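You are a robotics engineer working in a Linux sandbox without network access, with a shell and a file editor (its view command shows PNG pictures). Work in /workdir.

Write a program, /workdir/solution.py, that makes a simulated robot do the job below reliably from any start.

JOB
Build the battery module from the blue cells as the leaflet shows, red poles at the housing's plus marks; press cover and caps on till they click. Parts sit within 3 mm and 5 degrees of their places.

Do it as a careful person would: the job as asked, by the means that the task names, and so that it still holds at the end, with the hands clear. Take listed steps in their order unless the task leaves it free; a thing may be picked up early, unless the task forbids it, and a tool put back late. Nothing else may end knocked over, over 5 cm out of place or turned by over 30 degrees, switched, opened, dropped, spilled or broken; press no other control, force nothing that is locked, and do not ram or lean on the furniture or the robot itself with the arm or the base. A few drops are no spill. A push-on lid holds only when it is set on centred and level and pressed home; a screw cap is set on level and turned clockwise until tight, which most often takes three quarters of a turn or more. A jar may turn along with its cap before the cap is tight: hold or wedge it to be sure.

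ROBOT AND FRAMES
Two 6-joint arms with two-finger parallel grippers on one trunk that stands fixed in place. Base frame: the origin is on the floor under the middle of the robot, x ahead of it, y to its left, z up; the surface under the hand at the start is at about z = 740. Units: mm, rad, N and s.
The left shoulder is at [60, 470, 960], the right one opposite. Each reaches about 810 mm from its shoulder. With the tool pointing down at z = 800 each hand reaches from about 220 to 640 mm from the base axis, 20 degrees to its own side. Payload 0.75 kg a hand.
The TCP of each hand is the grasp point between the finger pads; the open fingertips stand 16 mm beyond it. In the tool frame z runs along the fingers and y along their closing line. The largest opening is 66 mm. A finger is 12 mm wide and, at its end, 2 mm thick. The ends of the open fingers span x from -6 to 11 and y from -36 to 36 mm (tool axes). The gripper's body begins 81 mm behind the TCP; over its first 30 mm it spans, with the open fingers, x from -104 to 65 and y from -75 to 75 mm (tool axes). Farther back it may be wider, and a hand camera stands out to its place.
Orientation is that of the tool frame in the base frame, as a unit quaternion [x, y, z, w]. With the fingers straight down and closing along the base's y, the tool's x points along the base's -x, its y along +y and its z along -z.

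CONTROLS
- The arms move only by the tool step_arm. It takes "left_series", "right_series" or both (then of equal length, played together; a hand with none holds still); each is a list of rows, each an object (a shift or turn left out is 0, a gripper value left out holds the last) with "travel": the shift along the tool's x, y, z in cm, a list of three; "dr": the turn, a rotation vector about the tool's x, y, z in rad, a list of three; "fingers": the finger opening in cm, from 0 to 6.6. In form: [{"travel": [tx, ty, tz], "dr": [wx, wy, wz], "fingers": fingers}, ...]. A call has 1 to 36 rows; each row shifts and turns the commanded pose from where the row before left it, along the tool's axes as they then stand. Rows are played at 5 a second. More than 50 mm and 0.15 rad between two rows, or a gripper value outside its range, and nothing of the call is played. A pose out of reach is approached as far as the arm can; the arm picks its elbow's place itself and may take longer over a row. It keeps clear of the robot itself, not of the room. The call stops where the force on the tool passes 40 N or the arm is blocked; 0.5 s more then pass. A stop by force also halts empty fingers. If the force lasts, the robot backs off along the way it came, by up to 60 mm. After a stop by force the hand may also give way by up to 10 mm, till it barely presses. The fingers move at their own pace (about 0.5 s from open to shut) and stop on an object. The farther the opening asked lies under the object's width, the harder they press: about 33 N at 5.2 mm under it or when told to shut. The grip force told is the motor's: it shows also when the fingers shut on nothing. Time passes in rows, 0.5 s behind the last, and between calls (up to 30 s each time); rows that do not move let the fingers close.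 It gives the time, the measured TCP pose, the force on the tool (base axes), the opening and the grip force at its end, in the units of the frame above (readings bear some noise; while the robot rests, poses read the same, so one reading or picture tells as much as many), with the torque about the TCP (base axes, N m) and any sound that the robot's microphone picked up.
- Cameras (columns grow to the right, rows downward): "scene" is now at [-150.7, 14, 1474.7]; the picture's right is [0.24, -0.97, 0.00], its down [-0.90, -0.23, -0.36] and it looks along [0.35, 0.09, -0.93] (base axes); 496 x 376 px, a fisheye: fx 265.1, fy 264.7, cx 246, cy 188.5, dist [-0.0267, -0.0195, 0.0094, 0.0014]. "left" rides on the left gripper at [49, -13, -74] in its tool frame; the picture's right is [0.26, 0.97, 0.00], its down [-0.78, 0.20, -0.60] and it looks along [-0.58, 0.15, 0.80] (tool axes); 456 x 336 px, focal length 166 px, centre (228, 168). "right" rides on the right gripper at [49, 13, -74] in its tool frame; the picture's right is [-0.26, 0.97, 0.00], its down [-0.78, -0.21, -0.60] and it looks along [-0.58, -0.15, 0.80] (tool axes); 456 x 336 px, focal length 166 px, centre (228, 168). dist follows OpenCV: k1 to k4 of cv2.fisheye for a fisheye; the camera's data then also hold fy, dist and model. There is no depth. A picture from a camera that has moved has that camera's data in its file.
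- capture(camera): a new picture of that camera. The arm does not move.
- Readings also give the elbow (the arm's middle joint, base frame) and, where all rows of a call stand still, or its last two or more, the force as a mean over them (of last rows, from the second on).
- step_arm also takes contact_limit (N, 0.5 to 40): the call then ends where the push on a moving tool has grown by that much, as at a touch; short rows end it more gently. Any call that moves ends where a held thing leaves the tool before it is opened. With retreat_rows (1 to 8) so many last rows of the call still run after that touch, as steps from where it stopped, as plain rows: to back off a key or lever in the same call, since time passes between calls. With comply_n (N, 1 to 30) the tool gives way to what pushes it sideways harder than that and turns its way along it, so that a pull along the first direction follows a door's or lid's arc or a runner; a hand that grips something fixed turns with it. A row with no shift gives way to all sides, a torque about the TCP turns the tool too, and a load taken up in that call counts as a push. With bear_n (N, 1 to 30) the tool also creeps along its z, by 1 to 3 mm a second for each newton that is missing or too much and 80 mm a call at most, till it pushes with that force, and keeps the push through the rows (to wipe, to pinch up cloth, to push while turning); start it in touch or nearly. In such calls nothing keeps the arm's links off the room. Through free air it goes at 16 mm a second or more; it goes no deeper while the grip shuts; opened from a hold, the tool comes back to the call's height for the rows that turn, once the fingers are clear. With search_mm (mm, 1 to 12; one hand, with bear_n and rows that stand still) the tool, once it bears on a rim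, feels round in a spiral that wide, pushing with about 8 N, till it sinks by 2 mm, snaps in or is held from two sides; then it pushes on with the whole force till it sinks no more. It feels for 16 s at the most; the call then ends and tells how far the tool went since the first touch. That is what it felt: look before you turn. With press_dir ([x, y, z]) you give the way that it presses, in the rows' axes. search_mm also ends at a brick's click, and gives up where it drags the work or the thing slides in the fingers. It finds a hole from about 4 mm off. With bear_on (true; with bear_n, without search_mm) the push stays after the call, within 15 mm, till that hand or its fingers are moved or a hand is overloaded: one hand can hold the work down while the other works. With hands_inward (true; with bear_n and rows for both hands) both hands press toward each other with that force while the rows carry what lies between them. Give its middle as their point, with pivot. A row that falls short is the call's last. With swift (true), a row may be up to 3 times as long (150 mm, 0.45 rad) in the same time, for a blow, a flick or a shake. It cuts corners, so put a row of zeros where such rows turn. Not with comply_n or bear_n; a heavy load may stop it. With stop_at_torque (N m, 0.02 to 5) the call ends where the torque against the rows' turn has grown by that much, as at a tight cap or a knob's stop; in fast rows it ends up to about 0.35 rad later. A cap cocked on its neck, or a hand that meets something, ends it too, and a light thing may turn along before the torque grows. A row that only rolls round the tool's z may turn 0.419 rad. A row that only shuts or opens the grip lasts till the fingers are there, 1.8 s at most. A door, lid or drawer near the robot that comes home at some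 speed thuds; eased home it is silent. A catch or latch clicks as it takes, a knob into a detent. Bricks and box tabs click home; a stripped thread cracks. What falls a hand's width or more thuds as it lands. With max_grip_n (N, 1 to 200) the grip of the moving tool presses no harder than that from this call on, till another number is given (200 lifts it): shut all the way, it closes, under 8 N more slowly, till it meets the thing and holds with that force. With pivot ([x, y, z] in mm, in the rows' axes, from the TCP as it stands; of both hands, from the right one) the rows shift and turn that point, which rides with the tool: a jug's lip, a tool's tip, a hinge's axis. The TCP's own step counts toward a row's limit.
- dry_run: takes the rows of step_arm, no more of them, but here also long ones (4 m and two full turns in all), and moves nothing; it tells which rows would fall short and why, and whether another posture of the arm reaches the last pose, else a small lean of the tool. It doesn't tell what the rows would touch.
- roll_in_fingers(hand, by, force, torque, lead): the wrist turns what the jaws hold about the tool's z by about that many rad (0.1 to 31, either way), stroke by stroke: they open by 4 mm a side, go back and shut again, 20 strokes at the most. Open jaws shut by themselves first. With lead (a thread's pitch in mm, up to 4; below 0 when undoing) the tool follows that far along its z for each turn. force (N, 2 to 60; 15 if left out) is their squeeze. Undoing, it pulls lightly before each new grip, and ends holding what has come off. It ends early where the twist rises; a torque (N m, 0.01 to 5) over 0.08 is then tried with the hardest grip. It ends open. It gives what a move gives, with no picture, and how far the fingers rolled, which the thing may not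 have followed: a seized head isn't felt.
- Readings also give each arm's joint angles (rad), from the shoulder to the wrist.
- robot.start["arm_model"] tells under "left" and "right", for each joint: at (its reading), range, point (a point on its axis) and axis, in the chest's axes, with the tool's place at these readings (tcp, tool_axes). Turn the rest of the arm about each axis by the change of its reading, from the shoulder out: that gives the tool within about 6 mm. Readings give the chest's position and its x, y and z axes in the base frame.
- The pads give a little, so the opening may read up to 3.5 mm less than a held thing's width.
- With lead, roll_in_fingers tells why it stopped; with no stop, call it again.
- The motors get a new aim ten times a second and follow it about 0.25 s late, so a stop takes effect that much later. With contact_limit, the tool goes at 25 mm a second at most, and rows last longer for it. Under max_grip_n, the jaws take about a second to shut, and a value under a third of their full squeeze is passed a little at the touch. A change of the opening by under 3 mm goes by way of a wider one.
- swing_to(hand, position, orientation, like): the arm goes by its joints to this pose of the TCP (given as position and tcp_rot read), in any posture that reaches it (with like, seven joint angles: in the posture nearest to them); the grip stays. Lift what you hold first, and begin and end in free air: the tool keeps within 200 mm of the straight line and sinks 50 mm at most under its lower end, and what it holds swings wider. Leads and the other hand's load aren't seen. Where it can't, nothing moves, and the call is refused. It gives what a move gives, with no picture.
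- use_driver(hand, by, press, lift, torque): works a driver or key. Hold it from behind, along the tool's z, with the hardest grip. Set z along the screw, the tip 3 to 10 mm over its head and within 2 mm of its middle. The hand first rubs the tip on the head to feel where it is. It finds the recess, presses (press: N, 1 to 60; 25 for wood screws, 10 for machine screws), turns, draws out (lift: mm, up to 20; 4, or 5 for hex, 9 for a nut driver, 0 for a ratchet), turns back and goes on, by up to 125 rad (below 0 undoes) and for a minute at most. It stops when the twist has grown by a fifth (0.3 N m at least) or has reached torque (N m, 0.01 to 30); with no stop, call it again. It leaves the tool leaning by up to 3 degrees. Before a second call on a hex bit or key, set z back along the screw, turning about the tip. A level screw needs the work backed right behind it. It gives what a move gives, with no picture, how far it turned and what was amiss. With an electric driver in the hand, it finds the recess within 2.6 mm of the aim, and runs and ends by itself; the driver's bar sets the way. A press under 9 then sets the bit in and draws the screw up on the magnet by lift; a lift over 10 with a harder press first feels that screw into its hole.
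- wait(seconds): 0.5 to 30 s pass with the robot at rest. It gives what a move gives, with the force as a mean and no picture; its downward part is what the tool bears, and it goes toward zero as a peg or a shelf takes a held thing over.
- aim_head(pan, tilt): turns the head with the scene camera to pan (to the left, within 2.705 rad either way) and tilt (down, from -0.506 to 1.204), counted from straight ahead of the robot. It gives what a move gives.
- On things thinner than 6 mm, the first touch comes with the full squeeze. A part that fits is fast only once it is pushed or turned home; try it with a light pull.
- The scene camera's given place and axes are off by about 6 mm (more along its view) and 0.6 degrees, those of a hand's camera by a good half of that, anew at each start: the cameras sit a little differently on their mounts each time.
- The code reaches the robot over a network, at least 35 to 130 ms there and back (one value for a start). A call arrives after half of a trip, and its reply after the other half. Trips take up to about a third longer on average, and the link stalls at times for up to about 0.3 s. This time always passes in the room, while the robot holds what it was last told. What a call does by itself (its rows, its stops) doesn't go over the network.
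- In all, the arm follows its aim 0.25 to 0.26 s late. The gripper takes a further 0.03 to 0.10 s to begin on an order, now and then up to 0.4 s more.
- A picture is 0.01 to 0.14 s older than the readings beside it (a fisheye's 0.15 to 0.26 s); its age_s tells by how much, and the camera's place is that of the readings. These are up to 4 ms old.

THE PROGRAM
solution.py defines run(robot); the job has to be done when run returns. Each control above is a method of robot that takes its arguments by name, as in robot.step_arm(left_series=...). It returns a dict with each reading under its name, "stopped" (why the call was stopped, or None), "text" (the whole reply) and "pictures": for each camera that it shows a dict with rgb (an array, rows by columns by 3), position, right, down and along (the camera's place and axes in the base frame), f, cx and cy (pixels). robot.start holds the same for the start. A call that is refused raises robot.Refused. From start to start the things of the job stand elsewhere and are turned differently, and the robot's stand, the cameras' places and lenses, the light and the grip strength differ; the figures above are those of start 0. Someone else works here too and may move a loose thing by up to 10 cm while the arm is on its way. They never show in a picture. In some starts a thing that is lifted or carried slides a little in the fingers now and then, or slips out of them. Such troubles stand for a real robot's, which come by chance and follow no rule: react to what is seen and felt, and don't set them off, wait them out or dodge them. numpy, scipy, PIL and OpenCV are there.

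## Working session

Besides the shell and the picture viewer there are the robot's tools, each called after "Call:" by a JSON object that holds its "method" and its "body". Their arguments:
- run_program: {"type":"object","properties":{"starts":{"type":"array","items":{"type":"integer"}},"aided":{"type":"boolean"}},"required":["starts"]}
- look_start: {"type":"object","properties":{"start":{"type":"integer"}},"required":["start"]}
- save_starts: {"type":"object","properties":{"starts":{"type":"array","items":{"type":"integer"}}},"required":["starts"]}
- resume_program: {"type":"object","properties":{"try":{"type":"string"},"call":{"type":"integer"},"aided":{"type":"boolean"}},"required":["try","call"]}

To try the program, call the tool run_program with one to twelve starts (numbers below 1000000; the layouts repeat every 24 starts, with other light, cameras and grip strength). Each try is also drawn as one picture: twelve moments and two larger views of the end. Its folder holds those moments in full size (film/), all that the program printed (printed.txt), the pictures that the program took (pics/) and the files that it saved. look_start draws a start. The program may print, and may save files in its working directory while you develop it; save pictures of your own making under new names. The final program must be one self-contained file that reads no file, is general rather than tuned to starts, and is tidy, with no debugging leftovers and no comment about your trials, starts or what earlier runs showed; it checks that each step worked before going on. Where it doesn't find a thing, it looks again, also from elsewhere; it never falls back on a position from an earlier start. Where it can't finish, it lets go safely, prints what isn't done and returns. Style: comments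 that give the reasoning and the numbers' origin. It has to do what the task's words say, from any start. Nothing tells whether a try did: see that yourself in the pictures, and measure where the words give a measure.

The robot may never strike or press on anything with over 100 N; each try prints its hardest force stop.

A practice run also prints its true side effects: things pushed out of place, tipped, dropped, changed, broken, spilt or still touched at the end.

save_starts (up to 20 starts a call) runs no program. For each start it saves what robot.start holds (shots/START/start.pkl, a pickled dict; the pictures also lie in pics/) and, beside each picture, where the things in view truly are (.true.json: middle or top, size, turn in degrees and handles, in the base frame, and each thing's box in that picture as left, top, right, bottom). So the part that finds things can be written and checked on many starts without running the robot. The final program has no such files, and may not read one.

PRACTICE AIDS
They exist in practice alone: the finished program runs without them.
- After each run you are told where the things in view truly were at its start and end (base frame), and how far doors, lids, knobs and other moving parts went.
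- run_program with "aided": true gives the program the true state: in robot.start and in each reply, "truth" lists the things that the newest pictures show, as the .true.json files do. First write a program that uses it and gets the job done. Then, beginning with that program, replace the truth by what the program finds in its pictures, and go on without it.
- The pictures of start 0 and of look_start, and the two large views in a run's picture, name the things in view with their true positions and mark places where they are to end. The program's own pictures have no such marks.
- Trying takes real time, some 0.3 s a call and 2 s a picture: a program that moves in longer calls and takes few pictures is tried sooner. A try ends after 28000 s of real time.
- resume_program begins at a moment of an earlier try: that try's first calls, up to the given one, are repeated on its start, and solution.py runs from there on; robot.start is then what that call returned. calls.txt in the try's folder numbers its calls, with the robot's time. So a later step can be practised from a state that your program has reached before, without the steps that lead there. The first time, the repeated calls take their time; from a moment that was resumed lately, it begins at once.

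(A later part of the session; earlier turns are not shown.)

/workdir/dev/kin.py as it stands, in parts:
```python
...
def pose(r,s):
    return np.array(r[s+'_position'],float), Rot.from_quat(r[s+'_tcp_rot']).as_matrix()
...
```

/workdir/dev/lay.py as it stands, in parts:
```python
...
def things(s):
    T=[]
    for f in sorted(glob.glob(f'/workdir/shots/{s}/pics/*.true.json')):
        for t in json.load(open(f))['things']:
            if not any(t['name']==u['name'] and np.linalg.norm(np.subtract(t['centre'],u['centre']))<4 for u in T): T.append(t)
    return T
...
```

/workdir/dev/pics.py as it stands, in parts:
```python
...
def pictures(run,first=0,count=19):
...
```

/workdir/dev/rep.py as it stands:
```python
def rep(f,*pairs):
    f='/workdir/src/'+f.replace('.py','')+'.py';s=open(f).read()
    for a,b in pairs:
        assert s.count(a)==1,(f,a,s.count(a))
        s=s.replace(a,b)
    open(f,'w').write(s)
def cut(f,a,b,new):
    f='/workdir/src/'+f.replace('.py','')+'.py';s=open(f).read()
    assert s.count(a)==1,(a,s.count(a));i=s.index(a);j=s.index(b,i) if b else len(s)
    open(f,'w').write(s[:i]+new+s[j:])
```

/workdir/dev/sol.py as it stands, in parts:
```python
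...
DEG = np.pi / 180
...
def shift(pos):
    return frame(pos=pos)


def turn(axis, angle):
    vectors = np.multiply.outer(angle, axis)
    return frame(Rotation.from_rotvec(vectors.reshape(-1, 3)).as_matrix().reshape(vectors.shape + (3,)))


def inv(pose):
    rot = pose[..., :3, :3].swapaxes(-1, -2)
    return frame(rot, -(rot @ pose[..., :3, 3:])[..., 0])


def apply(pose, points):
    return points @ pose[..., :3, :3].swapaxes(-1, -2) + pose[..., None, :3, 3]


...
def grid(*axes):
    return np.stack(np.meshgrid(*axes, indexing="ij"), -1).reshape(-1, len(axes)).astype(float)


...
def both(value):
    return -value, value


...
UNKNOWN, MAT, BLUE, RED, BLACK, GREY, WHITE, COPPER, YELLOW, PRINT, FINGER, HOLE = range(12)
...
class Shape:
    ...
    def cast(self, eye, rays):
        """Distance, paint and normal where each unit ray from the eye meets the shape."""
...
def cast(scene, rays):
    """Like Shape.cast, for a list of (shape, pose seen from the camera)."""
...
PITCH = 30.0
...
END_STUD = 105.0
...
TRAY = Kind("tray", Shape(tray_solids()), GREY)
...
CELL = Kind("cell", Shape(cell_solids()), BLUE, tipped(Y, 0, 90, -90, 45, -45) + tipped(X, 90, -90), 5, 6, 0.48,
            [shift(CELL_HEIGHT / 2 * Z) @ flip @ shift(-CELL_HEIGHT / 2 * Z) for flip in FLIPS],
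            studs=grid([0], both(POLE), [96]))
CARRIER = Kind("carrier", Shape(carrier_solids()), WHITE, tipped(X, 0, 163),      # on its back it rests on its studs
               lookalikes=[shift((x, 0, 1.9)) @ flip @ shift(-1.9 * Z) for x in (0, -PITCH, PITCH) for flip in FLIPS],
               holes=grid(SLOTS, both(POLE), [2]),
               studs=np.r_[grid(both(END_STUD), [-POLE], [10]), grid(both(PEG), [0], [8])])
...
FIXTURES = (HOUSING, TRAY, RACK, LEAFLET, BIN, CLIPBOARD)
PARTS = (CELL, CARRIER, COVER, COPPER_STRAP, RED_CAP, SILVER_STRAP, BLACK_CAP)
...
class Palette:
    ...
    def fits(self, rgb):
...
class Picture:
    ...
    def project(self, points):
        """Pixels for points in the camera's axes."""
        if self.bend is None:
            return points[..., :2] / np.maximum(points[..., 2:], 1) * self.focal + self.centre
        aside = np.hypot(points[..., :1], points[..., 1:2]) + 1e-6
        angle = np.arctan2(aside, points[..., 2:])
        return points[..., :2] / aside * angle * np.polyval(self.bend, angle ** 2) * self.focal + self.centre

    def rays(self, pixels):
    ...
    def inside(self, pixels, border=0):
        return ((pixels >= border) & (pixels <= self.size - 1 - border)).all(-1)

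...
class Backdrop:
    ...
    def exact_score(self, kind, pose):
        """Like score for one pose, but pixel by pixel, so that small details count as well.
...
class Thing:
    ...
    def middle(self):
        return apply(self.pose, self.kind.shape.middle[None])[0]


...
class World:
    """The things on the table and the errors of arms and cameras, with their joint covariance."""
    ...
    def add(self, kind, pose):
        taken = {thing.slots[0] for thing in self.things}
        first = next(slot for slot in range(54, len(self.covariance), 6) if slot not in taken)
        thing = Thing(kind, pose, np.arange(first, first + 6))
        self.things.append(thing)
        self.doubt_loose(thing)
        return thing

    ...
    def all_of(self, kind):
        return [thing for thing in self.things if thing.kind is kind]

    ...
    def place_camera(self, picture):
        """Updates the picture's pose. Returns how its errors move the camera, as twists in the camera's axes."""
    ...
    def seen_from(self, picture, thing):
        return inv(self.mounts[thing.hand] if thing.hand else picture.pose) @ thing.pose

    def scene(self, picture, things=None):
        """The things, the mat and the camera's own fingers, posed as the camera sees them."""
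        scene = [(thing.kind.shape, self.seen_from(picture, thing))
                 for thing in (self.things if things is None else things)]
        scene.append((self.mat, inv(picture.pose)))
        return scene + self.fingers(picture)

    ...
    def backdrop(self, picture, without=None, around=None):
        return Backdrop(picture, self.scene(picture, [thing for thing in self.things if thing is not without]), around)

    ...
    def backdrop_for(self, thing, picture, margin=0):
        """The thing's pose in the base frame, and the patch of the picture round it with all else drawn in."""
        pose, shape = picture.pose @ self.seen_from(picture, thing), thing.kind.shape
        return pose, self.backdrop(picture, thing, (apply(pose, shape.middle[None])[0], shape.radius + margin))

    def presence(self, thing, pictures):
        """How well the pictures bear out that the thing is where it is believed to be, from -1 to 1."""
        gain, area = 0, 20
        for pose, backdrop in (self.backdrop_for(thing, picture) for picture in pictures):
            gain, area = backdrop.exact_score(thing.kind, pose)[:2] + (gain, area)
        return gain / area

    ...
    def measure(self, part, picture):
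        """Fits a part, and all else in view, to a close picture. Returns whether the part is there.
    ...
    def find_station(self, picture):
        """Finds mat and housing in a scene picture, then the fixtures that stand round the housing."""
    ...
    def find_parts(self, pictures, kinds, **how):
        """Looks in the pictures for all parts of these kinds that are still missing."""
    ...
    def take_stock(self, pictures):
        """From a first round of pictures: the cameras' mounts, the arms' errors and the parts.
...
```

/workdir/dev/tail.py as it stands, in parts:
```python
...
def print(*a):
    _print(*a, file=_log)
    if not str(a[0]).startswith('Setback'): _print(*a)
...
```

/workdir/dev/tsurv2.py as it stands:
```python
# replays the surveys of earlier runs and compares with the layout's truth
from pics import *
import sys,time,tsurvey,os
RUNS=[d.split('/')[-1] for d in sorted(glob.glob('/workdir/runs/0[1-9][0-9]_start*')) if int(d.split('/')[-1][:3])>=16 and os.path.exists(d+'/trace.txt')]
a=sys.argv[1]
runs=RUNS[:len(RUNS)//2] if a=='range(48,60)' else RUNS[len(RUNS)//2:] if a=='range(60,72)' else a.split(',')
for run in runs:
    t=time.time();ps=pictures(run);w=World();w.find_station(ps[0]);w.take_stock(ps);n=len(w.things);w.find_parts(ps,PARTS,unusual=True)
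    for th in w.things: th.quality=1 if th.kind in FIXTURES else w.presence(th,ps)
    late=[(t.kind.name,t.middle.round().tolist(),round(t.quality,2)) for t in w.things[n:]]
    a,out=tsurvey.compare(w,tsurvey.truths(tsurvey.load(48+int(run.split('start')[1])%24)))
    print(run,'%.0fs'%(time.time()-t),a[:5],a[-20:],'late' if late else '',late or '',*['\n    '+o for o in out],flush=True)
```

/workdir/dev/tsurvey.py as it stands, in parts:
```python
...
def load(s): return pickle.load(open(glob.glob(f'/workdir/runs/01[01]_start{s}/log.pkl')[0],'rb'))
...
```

View /tmp/m.png

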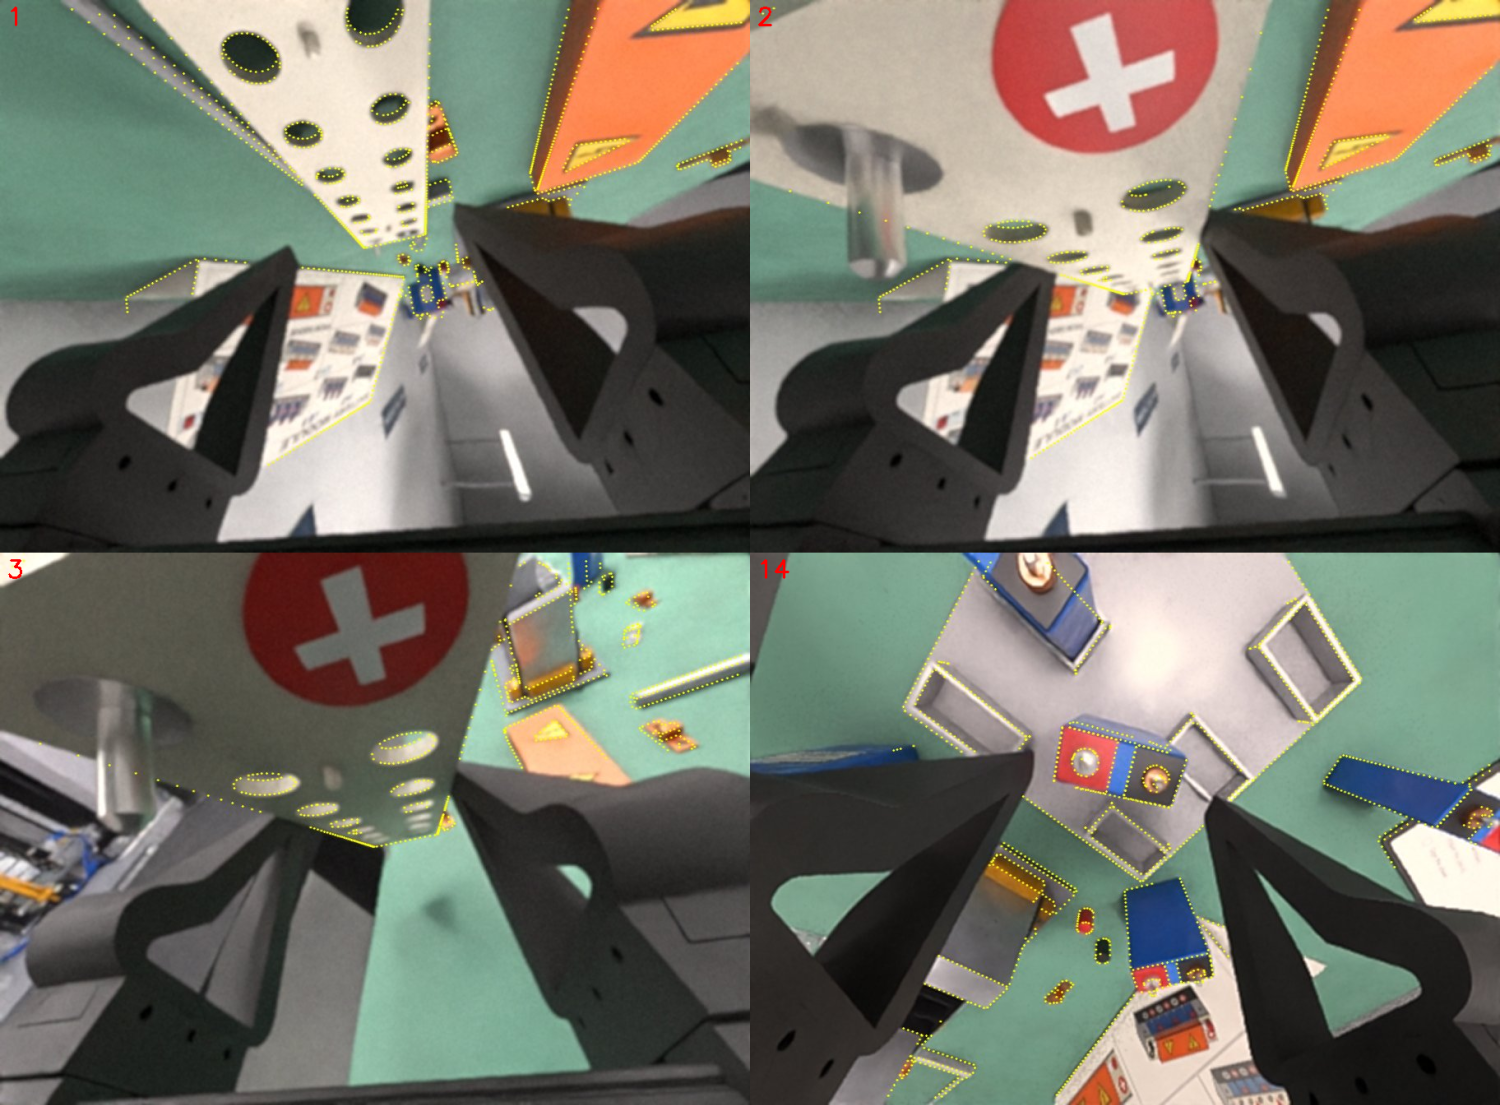

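```bash
cd /workdir/dev; export OMP_NUM_THREADS=1; cat > t30.py <<'E'
from pics import *
import sys
run=sys.argv[1];ps=pictures(run)
COL=np.array([(0,0,0),(60,200,120),(0,0,255),(255,0,0),(30,30,30),(130,130,130),(255,255,255),(255,130,0),(255,255,0)],np.uint8)
ims=[]
for i in eval(sys.argv[2]):
    p=ps[i];f=p.fits[1:9].astype(float);f[5]*=1.01;k=f.argmax(0)+1;c=COL[k]*(f.max(0)/255)[...,None]
    ims.append(np.hstack([p.rgb[:336,:456],c.astype(np.uint8)[:336,:456]]))
while len(ims)%2: ims.append(ims[0]*0)
cv2.imwrite('/tmp/m.png',np.vstack([np.hstack(ims[i:i+2]) for i in range(0,len(ims),2)])[...,::-1])
E
python3 t30.py 024_start243 "[0,3,7,8,12,15,16,17]"; python3 tsurv2.py 024_start243
```

```text
024_start243 41s n=16  99 med 0.6 minq 0.56   
    MISS blue cell [395.0, 455.0, 797.0]
```

View /tmp/m.png

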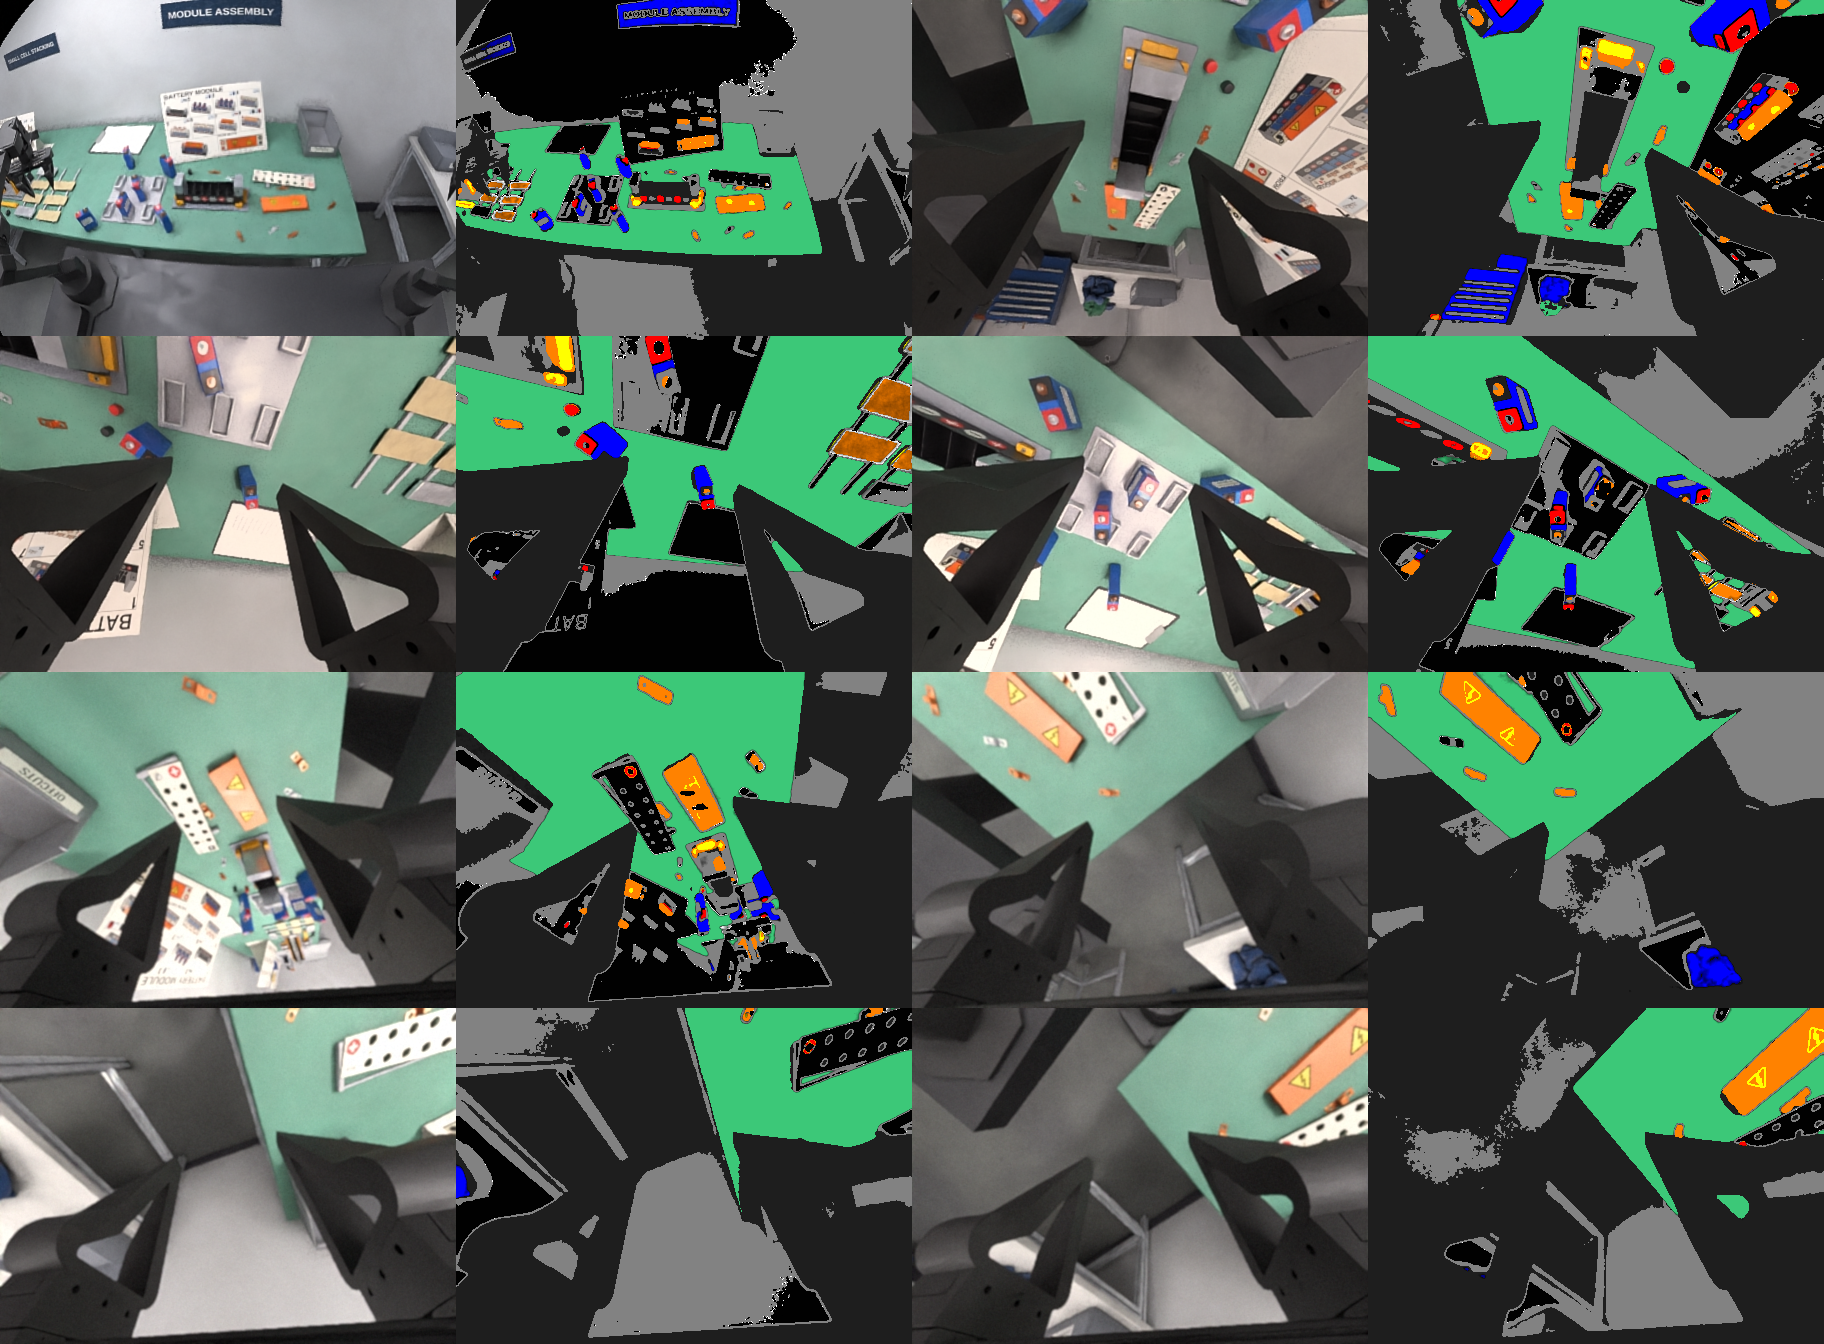

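```bash
cd /workdir/dev; export OMP_NUM_THREADS=1; cat > t31.py <<'E'
from pics import *
import sys,pickle
run=sys.argv[1];ps=pictures(run)
ta=World.tell_apart
def tell(s,thing,pictures):
    if thing.kind is CARRIER:
        G=np.array([[backdrop.exact_score(thing.kind, pose @ change)[0] for change in thing.kind.lookalikes] for pose, backdrop in (s.backdrop_for(thing, picture, PITCH) for picture in pictures)])
        print('carrier',thing.middle.round(1),thing.pose[2,2].round(2),thing.pose[:2,0].round(2));print((G-G[:,:1])[G[:,0]!=0][:,:4].round().astype(int).T,G.sum(0).round())
    return ta(s,thing,pictures)
World.tell_apart=tell
w=World();w.find_station(ps[0]);w.take_stock(ps)
c=w.all_of(CARRIER)[0];print(c.middle,c.pose[2,2]);tell(w,c,ps)
t=w.all_of(TRAY)[0];print(t.middle)
for yaw in (0,180):
    P=t.pose@shift((0,-70,6))@turn(Z,yaw*DEG);th=w.add(CELL,P);print(th.middle,w.presence(th,ps),[(i,b.exact_score(CELL,p)[:2].round().tolist()) for i,(p,b) in enumerate(w.backdrop_for(th,q) for q in ps) if b.exact_score(CELL,p)[1]>0]);w.things.remove(th)
pickle.dump(w,open('/tmp/w243.pkl','wb'))
E
python3 t31.py 024_start243; grep -n -B3 -A3 "DOUBT" ../runs/024_start243/trace.txt | grep -E "call#|DOUBT" | cut -c1-80 | head -20
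```

```text
carrier [ 585.9 -104.   761.7] 1.0 [0.1 1. ]
[[   0    0    0    0    0    0    0    0    0    0    0    0    0    0    0    0]
 [  36   14    6   25  -37 -130  -36    5   -9    5   59  -19   16  127    0   29]
 [  34   14    6   29  -37 -130  -36    5   -9    5   59  -19   16  127    0   29]
 [  -3  -31 -198  -15 -157 -439 -134 -114 -206 -189 -453 -462 -144  -36    0 -205]] [24614. 24704. 24706. 21828. 18108. 18197. 18198. 17639. 17647. 18146. 18145. 18024.]
[ 585.8 -104.   761.7] 0.9999888442346441
carrier [ 585.8 -104.   761.7] 1.0 [0.1 1. ]
[[   0    0    0    0    0    0    0    0    0    0    0    0    0    0    0    0]
 [  36   14   13   36  -42 -120  -38    5   -9   -5   49  -15   -1  145    0   20]
 [  34   14   13   40  -42 -120  -38    5   -9   -5   49  -15   -1  145    0   20]
 [  -2  -31 -192  -33 -167 -446 -155 -114 -208 -205 -432 -451 -153   -7    0 -200]] [24534. 24622. 24624. 21737. 17969. 18044. 18044. 17468. 17485. 17952. 17954. 17846.]
[460.1 470.5 752.6]
[389.9 469.1 796. ] 0.36040348269975697 [(0, [19.0, 280.0]), (1, [1653.0, 1940.0]), (6, [378.0, 689.0]), (8, [-784.0, 949.0]), (9, [420.0, 812.0]), (11, [44.0, 394.0]), (12, [-35.0, 289.0]), (13, [604.0, 1007.0])]
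[390.  469.2 796. ] -0.32827910775284425 [(0, [-161.0, 280.0]), (1, [51.0, 1940.0]), (6, [-301.0, 689.0]), (8, [-1114.0, 949.0]), (9, [-75.0, 812.0]), (11, [-217.0, 394.0]), (12, [-210.0, 288.0]), (13, [-67.0, 1005.0])]
379-    call#265 t704 l n22  gap65.9 F[-1  1  1]  
380-    call#266 t709 l n22  gap65.9 F[-11   9  -3]  
382: DOUBT cell [491.  152.3 774.7] 0.43 -0.64
383-    call#268 t719 l n20  gap65.9 F[ 9 -1  2]  
385-    call#270 t725 l n25  gap65.9 F[-9  3 -3]  
387-    call#272 t731 l n25  gap65.9 F[ 8 -1  0]  
388-    call#273 t736 l n25  gap65.9 F[8 0 1]  
390: DOUBT cell [389.5 468.8 796.2] 0.13 0.37
391-    call#275 t750 l n25  gap65.9 F[8 2 2]  
393-    call#277 t756 l n25  gap65.9 F[-8  2 -3]  
395-    call#279 t761 l n25  gap65.9 F[ 3 -1  0]  
396-    call#280 t767 l n25  gap65.9 F[ 9 -1  2]  
398: DOUBT cell [390.2 469.  796.6] 0.37 0.35
401-    call#282 t772 l n20  gap65.9 F[-7 10 -4]  
445-    call#324 t884 l n20  gap65.9 F[ 9 -2  1]  
446-    call#325 t888 l n20  gap65.9 F[ 6 -2  0]  
448: DOUBT cell [389.7 468.7 795.9] -0.06 0.27
449-    call#327 t899 l n14  gap65.9 F[6 1 2]  
451-    call#329 t905 l n25  gap65.9 F[-7  1 -2]  
453-    call#331 t910 l n20  gap65.9 F[ 9 -1  1]  
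```

```bash
cd /workdir/dev; export OMP_NUM_THREADS=1; cat > t32.py <<'E'
from pics import *
import pickle
run='024_start243';ps=pictures(run);w=pickle.load(open('/tmp/w243.pkl','rb'))
KS={k.name:k for k in FIXTURES+PARTS}
for t in w.things: t.kind=KS[t.kind.name]
COL=np.array([(0,0,0),(60,200,120),(0,0,255),(255,0,0),(30,30,30),(130,130,130),(255,255,255),(255,130,0),(255,255,0),(200,0,200),(0,0,0)],np.uint8)
def crop(th,p,pt,r):
    w.place_camera(p);u=p.project(apply(inv(p.pose),pt[None]))[0].round().astype(int)
    xs=np.arange(u[0]-r,u[0]+r).clip(0,p.size[0]-1);ys=np.arange(u[1]-r,u[1]+r).clip(0,p.size[1]-1)
    d,paint,_=cast(w.scene(p),p.rays(grid(ys,xs)[:,::-1]));paint=paint.reshape(2*r,2*r)
    fit=p.fits[paint,ys[:,None],xs[None]]
    return cv2.resize(np.vstack([p.rgb[ys[:,None],xs[None]],COL[paint],np.dstack([fit]*3)]),(190,570),interpolation=cv2.INTER_NEAREST)
c=w.all_of(CARRIER)[0];t=w.all_of(TRAY)[0];th=w.add(CELL,t.pose@shift((0,-70,6)))
A=[crop(th,ps[i],th.middle,r) for i,r in ((0,20),(1,45),(6,40),(8,35),(9,35),(11,25),(12,25),(13,40))]
B=[crop(c,ps[i],apply(c.pose,np.array([[x,0,4.]]))[0],22) for i,x in ((1,-105),(3,105),(12,105),(12,-105),(14,-105),(15,-105),(16,-105),(18,-105))]
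cv2.imwrite('/tmp/m.png',np.vstack([np.hstack(A),np.hstack(B)])[...,::-1])
E
python3 t32.py
```

```text
(no output)
```

View /tmp/m.png

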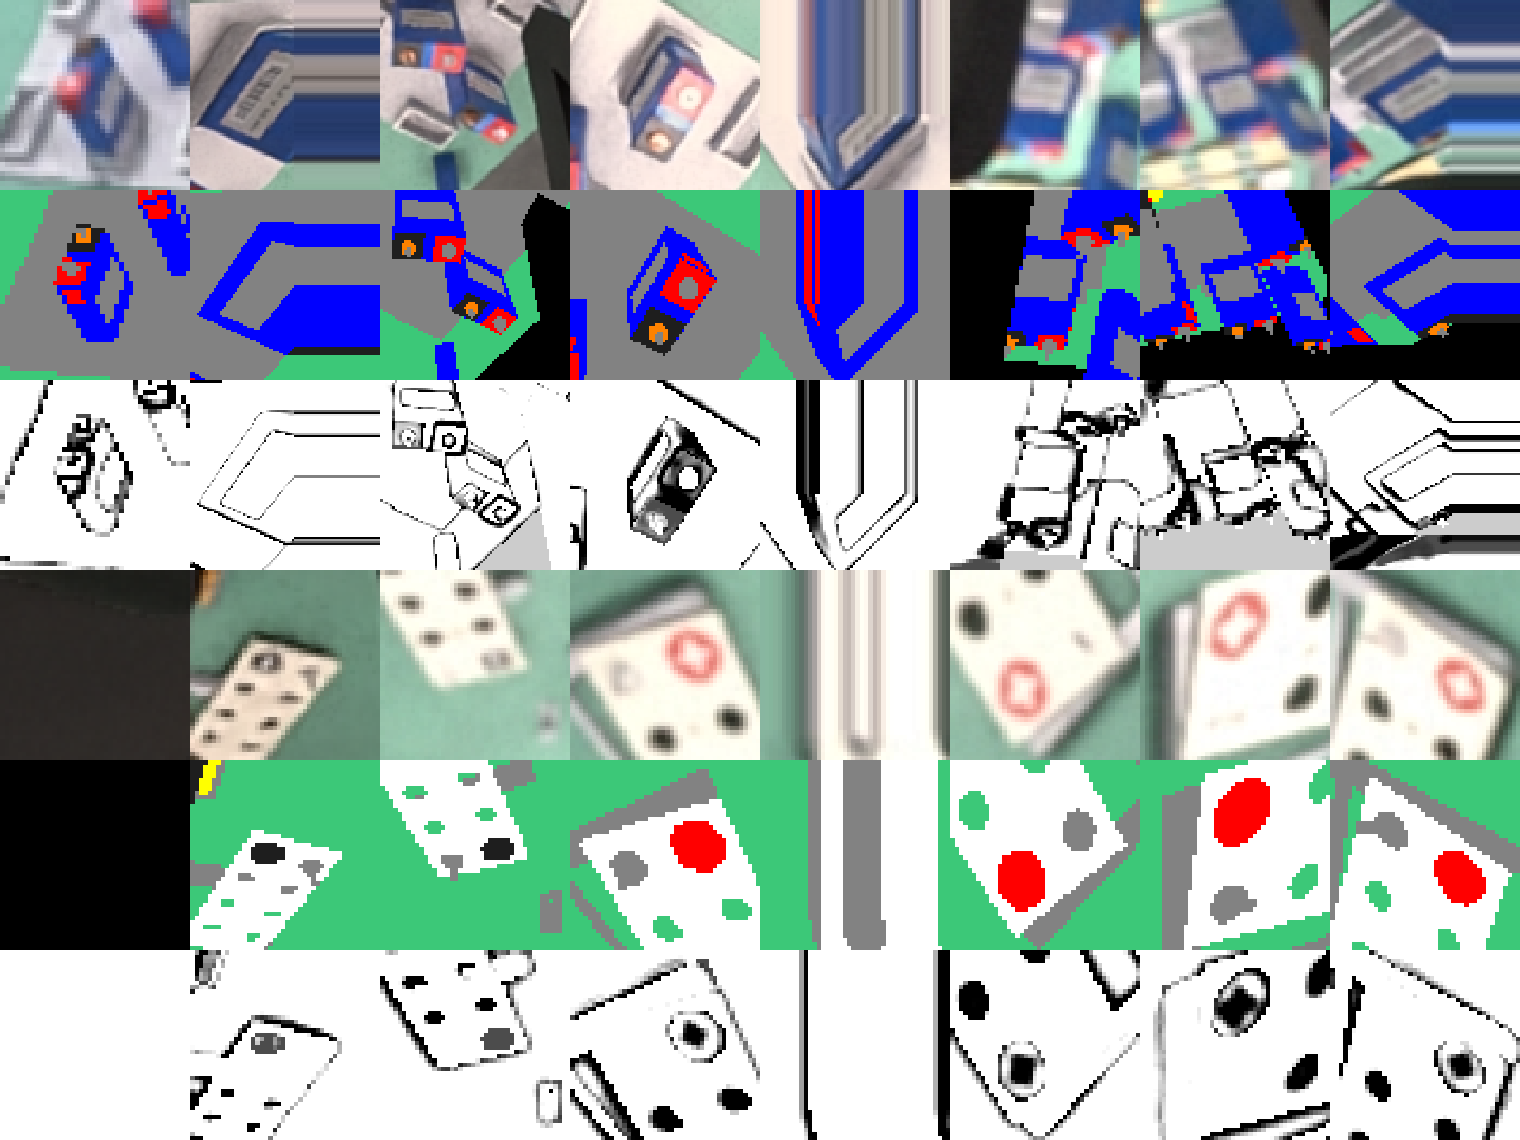

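```bash
cd /workdir; grep -H -A0 "DOUBT" runs/0{18,19,20,21,22,24}_*/trace.txt | sed 's/runs\///;s/\/trace.txt: DOUBT//' | cut -c1-90; cat > /tmp/c.py <<'E'
import cv2
im=cv2.imread('/workdir/runs/024_start243/look002.jpg');print(im.shape)
E
python3 /tmp/c.py; cat dev/snap.py; cat dev/tlook.py | head -40
```

```text
018_start134 carrier [338.3 697.  735.6] 0.09 -0.17
--
018_start134 carrier [447.5 668.2 748.5] 0.29 -0.36
--
018_start134 carrier [377.4 669.3 750.1] -0.23 -0.24
--
018_start134 carrier [402.2 673.8 743.3] 0.05 -0.28
--
018_start134 carrier [409.4 675.8 744. ] 0.21 -0.21
--
018_start134 carrier [401.2 691.8 746.9] 0.12 -0.15
--
018_start134 carrier [374.4 673.5 744. ] 0.08 -0.28
--
018_start134 carrier [413.5 676.2 741. ] 0.34 -0.22
--
018_start134 carrier [459.2 671.7 746.6] 0.32 -0.33
--
018_start143 copper strap [506.  -54.5 782.4] 0.26 -0.03
--
018_start143 copper strap [507.  -54.1 779.5] 0.14 0.01
--
018_start143 copper strap [522.7 165.  752.5] 0.15 0.23
--
019_start154 black cap [ 326.9 -551.2  747.7] 0.30 0.14
--
019_start154 black cap [ 305.6 -289.1  747.8] 0.50 0.48
--
020_start173 cover [514.7 682.6 748.1] 0.23 0.11
--
020_start173 cover [514.9 668.5 748.1] 0.18 0.14
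--
020_start173 cover [429.4 664.9 748.1] 0.21 0.14
--
020_start173 cover [343.8 659.7 746.3] 0.37 0.13
--
020_start173 cover [428.7 664.4 748.1] 0.15 0.13
--
020_start173 cover [346.3 666.8 748.1] 0.13 0.10
--
020_start173 cover [515.3 678.5 748.1] 0.29 0.15
--
020_start173 cover [517.8 665.7 748.1] 0.21 0.15
--
020_start173 cover [431.3 666.6 748.1] 0.20 0.14
--
020_start173 cover [512.7 675.2 749.2] 0.35 0.16
--
020_start173 cover [518.7 674.3 748.1] 0.22 0.15
--
020_start173 cover [429.3 665.1 748.1] 0.21 0.17
--
020_start173 cover [515.  677.8 748.1] 0.26 0.15
--
020_start173 cover [518.  668.4 748.1] 0.20 0.12
--
020_start173 cover [425.3 658.2 748.1] 0.21 0.10
--
020_start191 black cap [ 275.6 -127.2  745.8] 0.32 0.34
--
020_start191 black cap [ 277.1 -126.6  749.8] 0.44 0.56
--
024_start243 cell [491.  152.3 774.7] 0.43 -0.64
--
024_start243 cell [389.5 468.8 796.2] 0.13 0.37
--
024_start243 cell [390.2 469.  796.6] 0.37 0.35
--
024_start243 cell [389.7 468.7 795.9] -0.06 0.27
--
024_start243 cell [389.1 468.9 796. ] 0.14 0.22
--
024_start243 cell [389.9 468.8 796.2] 0.01 0.61
--
024_start263 black cap [ 282.4 -119.9  749.8] 0.36 0.60
(672, 912, 3)
import pickle,glob
from sol import *
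np.set_printoptions(precision=1,suppress=True,linewidth=190)
KIND={k.name:k for k in FIXTURES+PARTS}
NAME = {'blue cell': CELL, 'module housing': HOUSING, 'busbar carrier': CARRIER, 'copper strap': COPPER_STRAP, 'silver strap': SILVER_STRAP, 'busbar cover': COVER, 'red pole cap': RED_CAP, 'black pole cap': BLACK_CAP}
def world_of(s):
    w=World();w.things=[Thing(KIND[n],p,sl,h,b) for n,p,sl,h,b in s['things']];w.errors={k:v.copy() for k,v in s['errors'].items()};w.mounts=dict(s['mounts']);w.seen_at=dict(s['seen_at']);w.covariance=s['cov'].copy();w.mat=Shape([(s['mat'],MAT)]);return w
def load(f):
    s=pickle.load(open(f,'rb'));w=world_of(s);d=dict(s['data']);d['rgb']=cv2.imdecode(d['rgb'],1)
    pal=Palette();pal.mat,pal.level=s['palette'];p=Picture(s['side'],d,pal,s['reply']);w.place_camera(p)
    return s,w,p,w.things[s['part']]
def error(s,w,p,part):
    c=[t for t in s['truth'] if NAME.get(t['name']) is part.kind]
    if not c: return np.full(3,np.nan),np.full(3,np.nan)
    pose=w.tool(p.camera,p.joints)@part.pose if part.hand else part.pose
    m=apply(inv(w.housing.pose)@pose,part.kind.shape.middle[None])[0]
    H=shift((*s['H']['centre'][:2],746))@turn(Z,s['H']['yaw']*DEG)
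    q=apply(inv(H),np.array([t['centre'] for t in c],float));i=np.linalg.norm(q-m,axis=1).argmin()
    return q[i],m-q[i]
def overlay(w,p,k=2,fingers=True):
    im=cv2.resize(p.rgb,None,fx=k,fy=k,interpolation=cv2.INTER_CUBIC);sc=w.scene(p)
    for i in list(range(len(w.things)))+([len(sc)-2,len(sc)-1] if fingers else []):
        for u in p.project(apply(sc[i][1],p.outline(sc,i)[0])): cv2.circle(im,tuple(np.round(((u+.5)*k-.5)*4).astype(int)),3,(255,255,0) if i<len(w.things) else (255,0,0),-1,cv2.LINE_AA,2)
    return im
import sys,time
from snap import *
# offline: every saved look again with World.measure; prints the ones that fail or are far off
fs=[f for pat in sys.argv[1].split(',') for f in sorted(glob.glob(f'/workdir/runs/{pat}/snap*.pkl'))][::int(sys.argv[2]) if len(sys.argv)>2 else 1]
R=[]
for f in fs:
    s,w,p,part=load(f);e0=error(s,w,p,part)[1];seen=[];ob=w.observe
    w.observe=lambda p:(seen.append(ob(p)),seen[-1])[1]
    t=time.time();ok=w.measure(part,p);q,e=error(s,w,p,part);pr=w.presence(part,[p])
    R.append((part.kind.name,bool(part.hand),ok,e,time.time()-t))
    if not ok or np.abs(e).max()>3 or len(seen)>1: print(f[-15:-4],part.kind.name,part.hand,ok,'e0',e0,'e',e,'ag',np.array([a.get(part,-1) for a in seen])*10,'pr %.2f'%pr,flush=True)
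for k in sorted({r[:2] for r in R}):
    E=np.array([r[3] for r in R if r[:2]==k and r[2] and np.abs(r[3]).max()<6]);print(k,len(E),'mean',E.mean(0),'sd',E.std(0))
print('time',np.mean([r[4] for r in R]))
```

```bash
cd /workdir/dev; export OMP_NUM_THREADS=1; cat > t33.py <<'E'
from pics import *
import pickle
run='024_start243';ps=pictures(run);w=pickle.load(open('/tmp/w243.pkl','rb'))
KS={k.name:k for k in FIXTURES+PARTS}
for t in w.things: t.kind=KS[t.kind.name]
bp=World.best_pose
def best(s,kind,views,place,*a):
    r=bp(s,kind,views,place,*a);print(' cand',place,apply(r[0],kind.shape.middle[None])[0],r[0][2,2].round(2),round(r[1]),round(r[2]),[ps.index(v.picture) for v in views]);return r
World.best_pose=best
po=World.polish
def pol(s,kind,views,*a):
    r=po(s,kind,views,*a);print('   pol',apply(r,kind.shape.middle[None])[0],r[2,2].round(2),sum(b.exact_score(kind,r) for b in views));return r
World.polish=pol
for k in range(2): w.find_parts(ps,[CELL],unusual=k);print(len(w.all_of(CELL)))
E
python3 t33.py
```

```text
 cand [392. 548. 790.] [344.2 607.8 784.5] 0.71 -618 1116 [8, 13, 6, 11, 0, 12]
   pol [327.4 633.  760.5] -0.71 [-711.9  524.     0. ]
 cand [380. 656. 790.] [323.6 646.9 784.5] 0.71 -321 383 [6, 11, 0, 12]
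   pol [311.8 658.1 752.3] -0.77 [-392.8  232.     0. ]
 cand [384. 480. 790.] [389.3 471.5 790.5] 1.0 -169 3630 [8, 13, 6, 11, 0, 12]
   pol [391.2 469.3 796.1] 1.0 [ 197.1 3611.2    0. ]
5
 cand [400. 468. 815.] [389.5 471.5 790.5] 1.0 -169 3643 [8, 13, 6, 11, 0, 12]
   pol [391.9 469.6 796.2] 1.0 [ 258.2 3575.2    0. ]
 cand [392. 548. 816.] [332.8 608.5 768.1] 0.0 -631 1021 [8, 6, 11, 0, 12]
   pol [316.  624.7 764.3] -0.51 [-338.6  600.     0. ]
 cand [380. 656. 790.] [315.2 632.5 790.5] 1.0 -233 340 [6, 11, 0, 12]
   pol [315.2 621.1 781.3] 1.0 [-69.2 176.    0. ]
 cand [380. 592. 796.] [318.4 612.1 790.5] 1.0 -236 1153 [6, 11, 0, 12]
   pol [315.1 621.4 781.2] 1.0 [-67.9  76.    0. ]
 cand [760. 308. 981.] [771.8 314.2 790.5] 1.0 0 0 [5, 13, 12, 0]
   pol [768.6 314.8 792.8] 0.98 [0. 0. 0.]
5
```

```bash
cd /workdir/dev; export OMP_NUM_THREADS=1; cat > t34.py <<'E'
from snap import *
ims=[]
def rect(w,p,c,x0):
    P=w.seen_from(p,c);g=grid(np.arange(29,-1,-.1),np.arange(x0-15,x0+15,.1),[3.9])[:,[1,0,2]]
    u=p.project(apply(P,g)).reshape(300,300,2).astype(np.float32);im=cv2.remap(p.rgb,u,None,cv2.INTER_CUBIC)
    for k in range(0,300,50): im[k,::4]=im[::4,k]=(0,0,255)
    return im,np.linalg.norm(u[150,0]-u[150,-1])*np.linalg.norm(u[0,150]-u[-1,150]) if p.inside(u).all() and (apply(P,g)[:,2]>10).all() else 0
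L={-105:[],105:[]}
for f in sorted(glob.glob('/workdir/runs/024_start25[13579]/snap0[3-6]*.pkl')):
    s=pickle.load(open(f,'rb'))
    if s['things'][s['part']][0] not in('carrier','copper strap'): continue
    s,w,p,part=load(f);w.measure(part,p);c=w.all_of(CARRIER)[0]
    for x in L: L[x].append(rect(w,p,c,x))
cv2.imwrite('/tmp/m.png',np.vstack([np.hstack([i for i,a in sorted(L[x],key=lambda r:-r[1])[:5]]) for x in L])[...,::-1])
E
python3 t34.py
```

```text
(no output)
```

View /tmp/m.png

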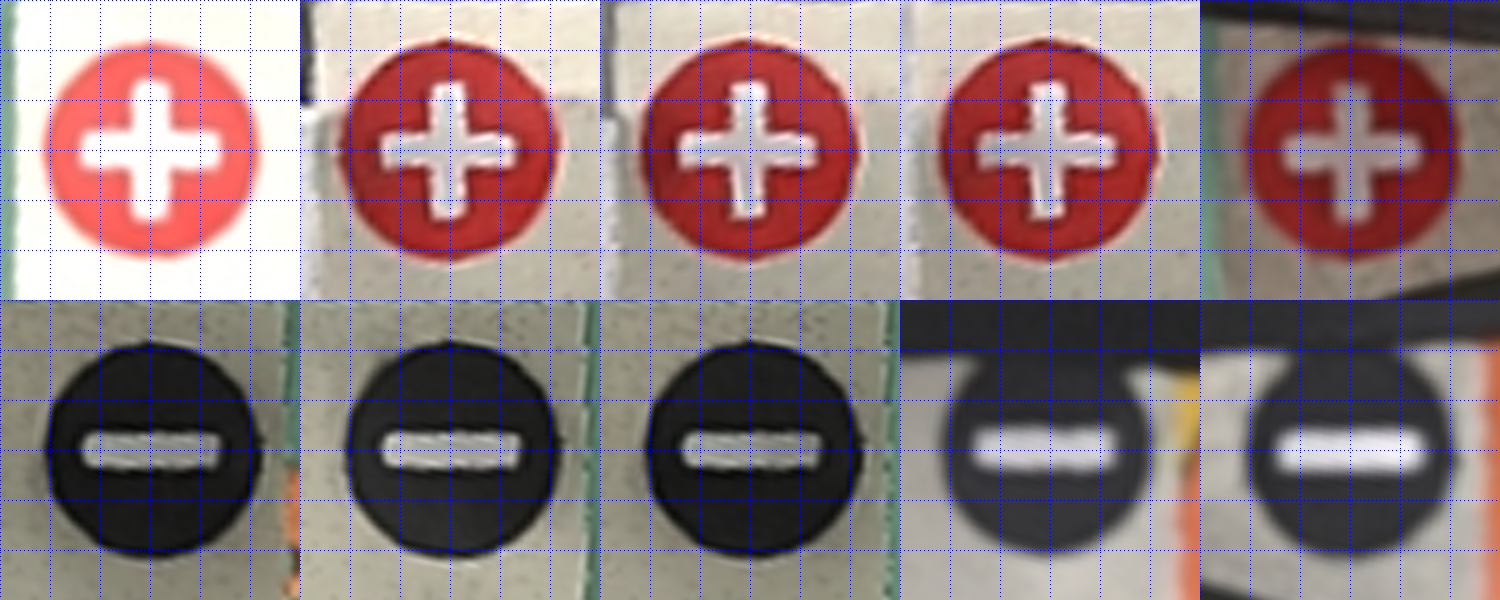

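```bash
cd /workdir/dev; export OMP_NUM_THREADS=1; cat > /tmp/e.py <<'E'
from rep import rep
rep('b_shapes',
('''    for sign, mark in ((-1, RED), (1, BLACK)):
''','''    solids += [(grid(both(length), both(width), (3.5, 3.95)) + (sign * END_STUD, 14, 0), WHITE)     # plus and minus
               for sign, length, width in ((-1, 7, 2), (-1, 2, 7), (1, 7, 2))]
    for sign, mark in ((-1, RED), (1, BLACK)):
'''))
rep('c_pictures',
('''        if kind is CELL:        # cells stand in front of each other, and half of a cell is as grey as the tray
            return np.array([2 * gain @ seen, area, 0])
''','''        if kind is CELL:        # half of a cell is as grey as the tray, and more where it mirrors a lamp
            return np.array([2 * np.maximum(gain, np.where(self.coarse_paint[hit] == GREY, -0.3, -1)) @ seen, area, 0])
'''))
E
PYTHONPATH=. python3 /tmp/e.py; cat ../src/*.py > sol.py; python3 t31.py 024_start243; python3 tsurv2.py 024_start243
```

```text
carrier [ 585.9 -104.1  761.7] 1.0 [0.1 1. ]
[[   0    0    0    0    0    0    0    0    0    0    0    0    0    0    0    0]
 [  31   14   18   18  -44  -88  -52    8  -17   -4   25  -15  -19   56   -4    4]
 [  29   14   18   22  -44  -88  -52    8  -17   -4   25  -15  -19   56   -4    4]
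 [   4  -27 -115    3 -115 -324 -131  -75 -143 -152 -352 -312 -163  -91    0 -168]] [24693. 24624. 24626. 22533. 18000. 18087. 18088. 17682. 17767. 18079. 18079. 17802.]
[ 585.8 -104.2  761.8] 0.9999794003698267
carrier [ 585.8 -104.2  761.8] 1.0 [0.1 1. ]
[[   0    0    0    0    0    0    0    0    0    0    0    0    0    0    0    0]
 [  31   14   20   30  -58  -94  -52    8  -14   -9   27  -15  -36   74    0    1]
 [  29   14   20   34  -58  -94  -52    8  -14   -9   27  -15  -36   74    0    1]
 [   4  -27 -122  -20 -149 -334 -147  -75 -158 -156 -346 -304 -160  -54    0 -160]] [24701. 24629. 24631. 22494. 18022. 18064. 18072. 17664. 17674. 17998. 18000. 17705.]
[460.1 470.5 752.7]
[389.9 469.  796.1] -0.32095977010084564 [(0, [-159.0, 276.0]), (1, [-155.0, 1898.0]), (6, [-259.0, 685.0]), (8, [-723.0, 845.0]), (9, [-148.0, 723.0]), (11, [-174.0, 388.0]), (12, [-137.0, 297.0]), (13, [-220.0, 1019.0])]
[390.  469.1 796.1] -0.5933099671419817 [(0, [-240.0, 276.0]), (1, [-638.0, 1898.0]), (6, [-599.0, 685.0]), (8, [-960.0, 837.0]), (9, [-301.0, 723.0]), (11, [-269.0, 387.0]), (12, [-200.0, 297.0]), (13, [-437.0, 1019.0])]
024_start243 34s n=17  00 med 0.7 minq 0.48  
```

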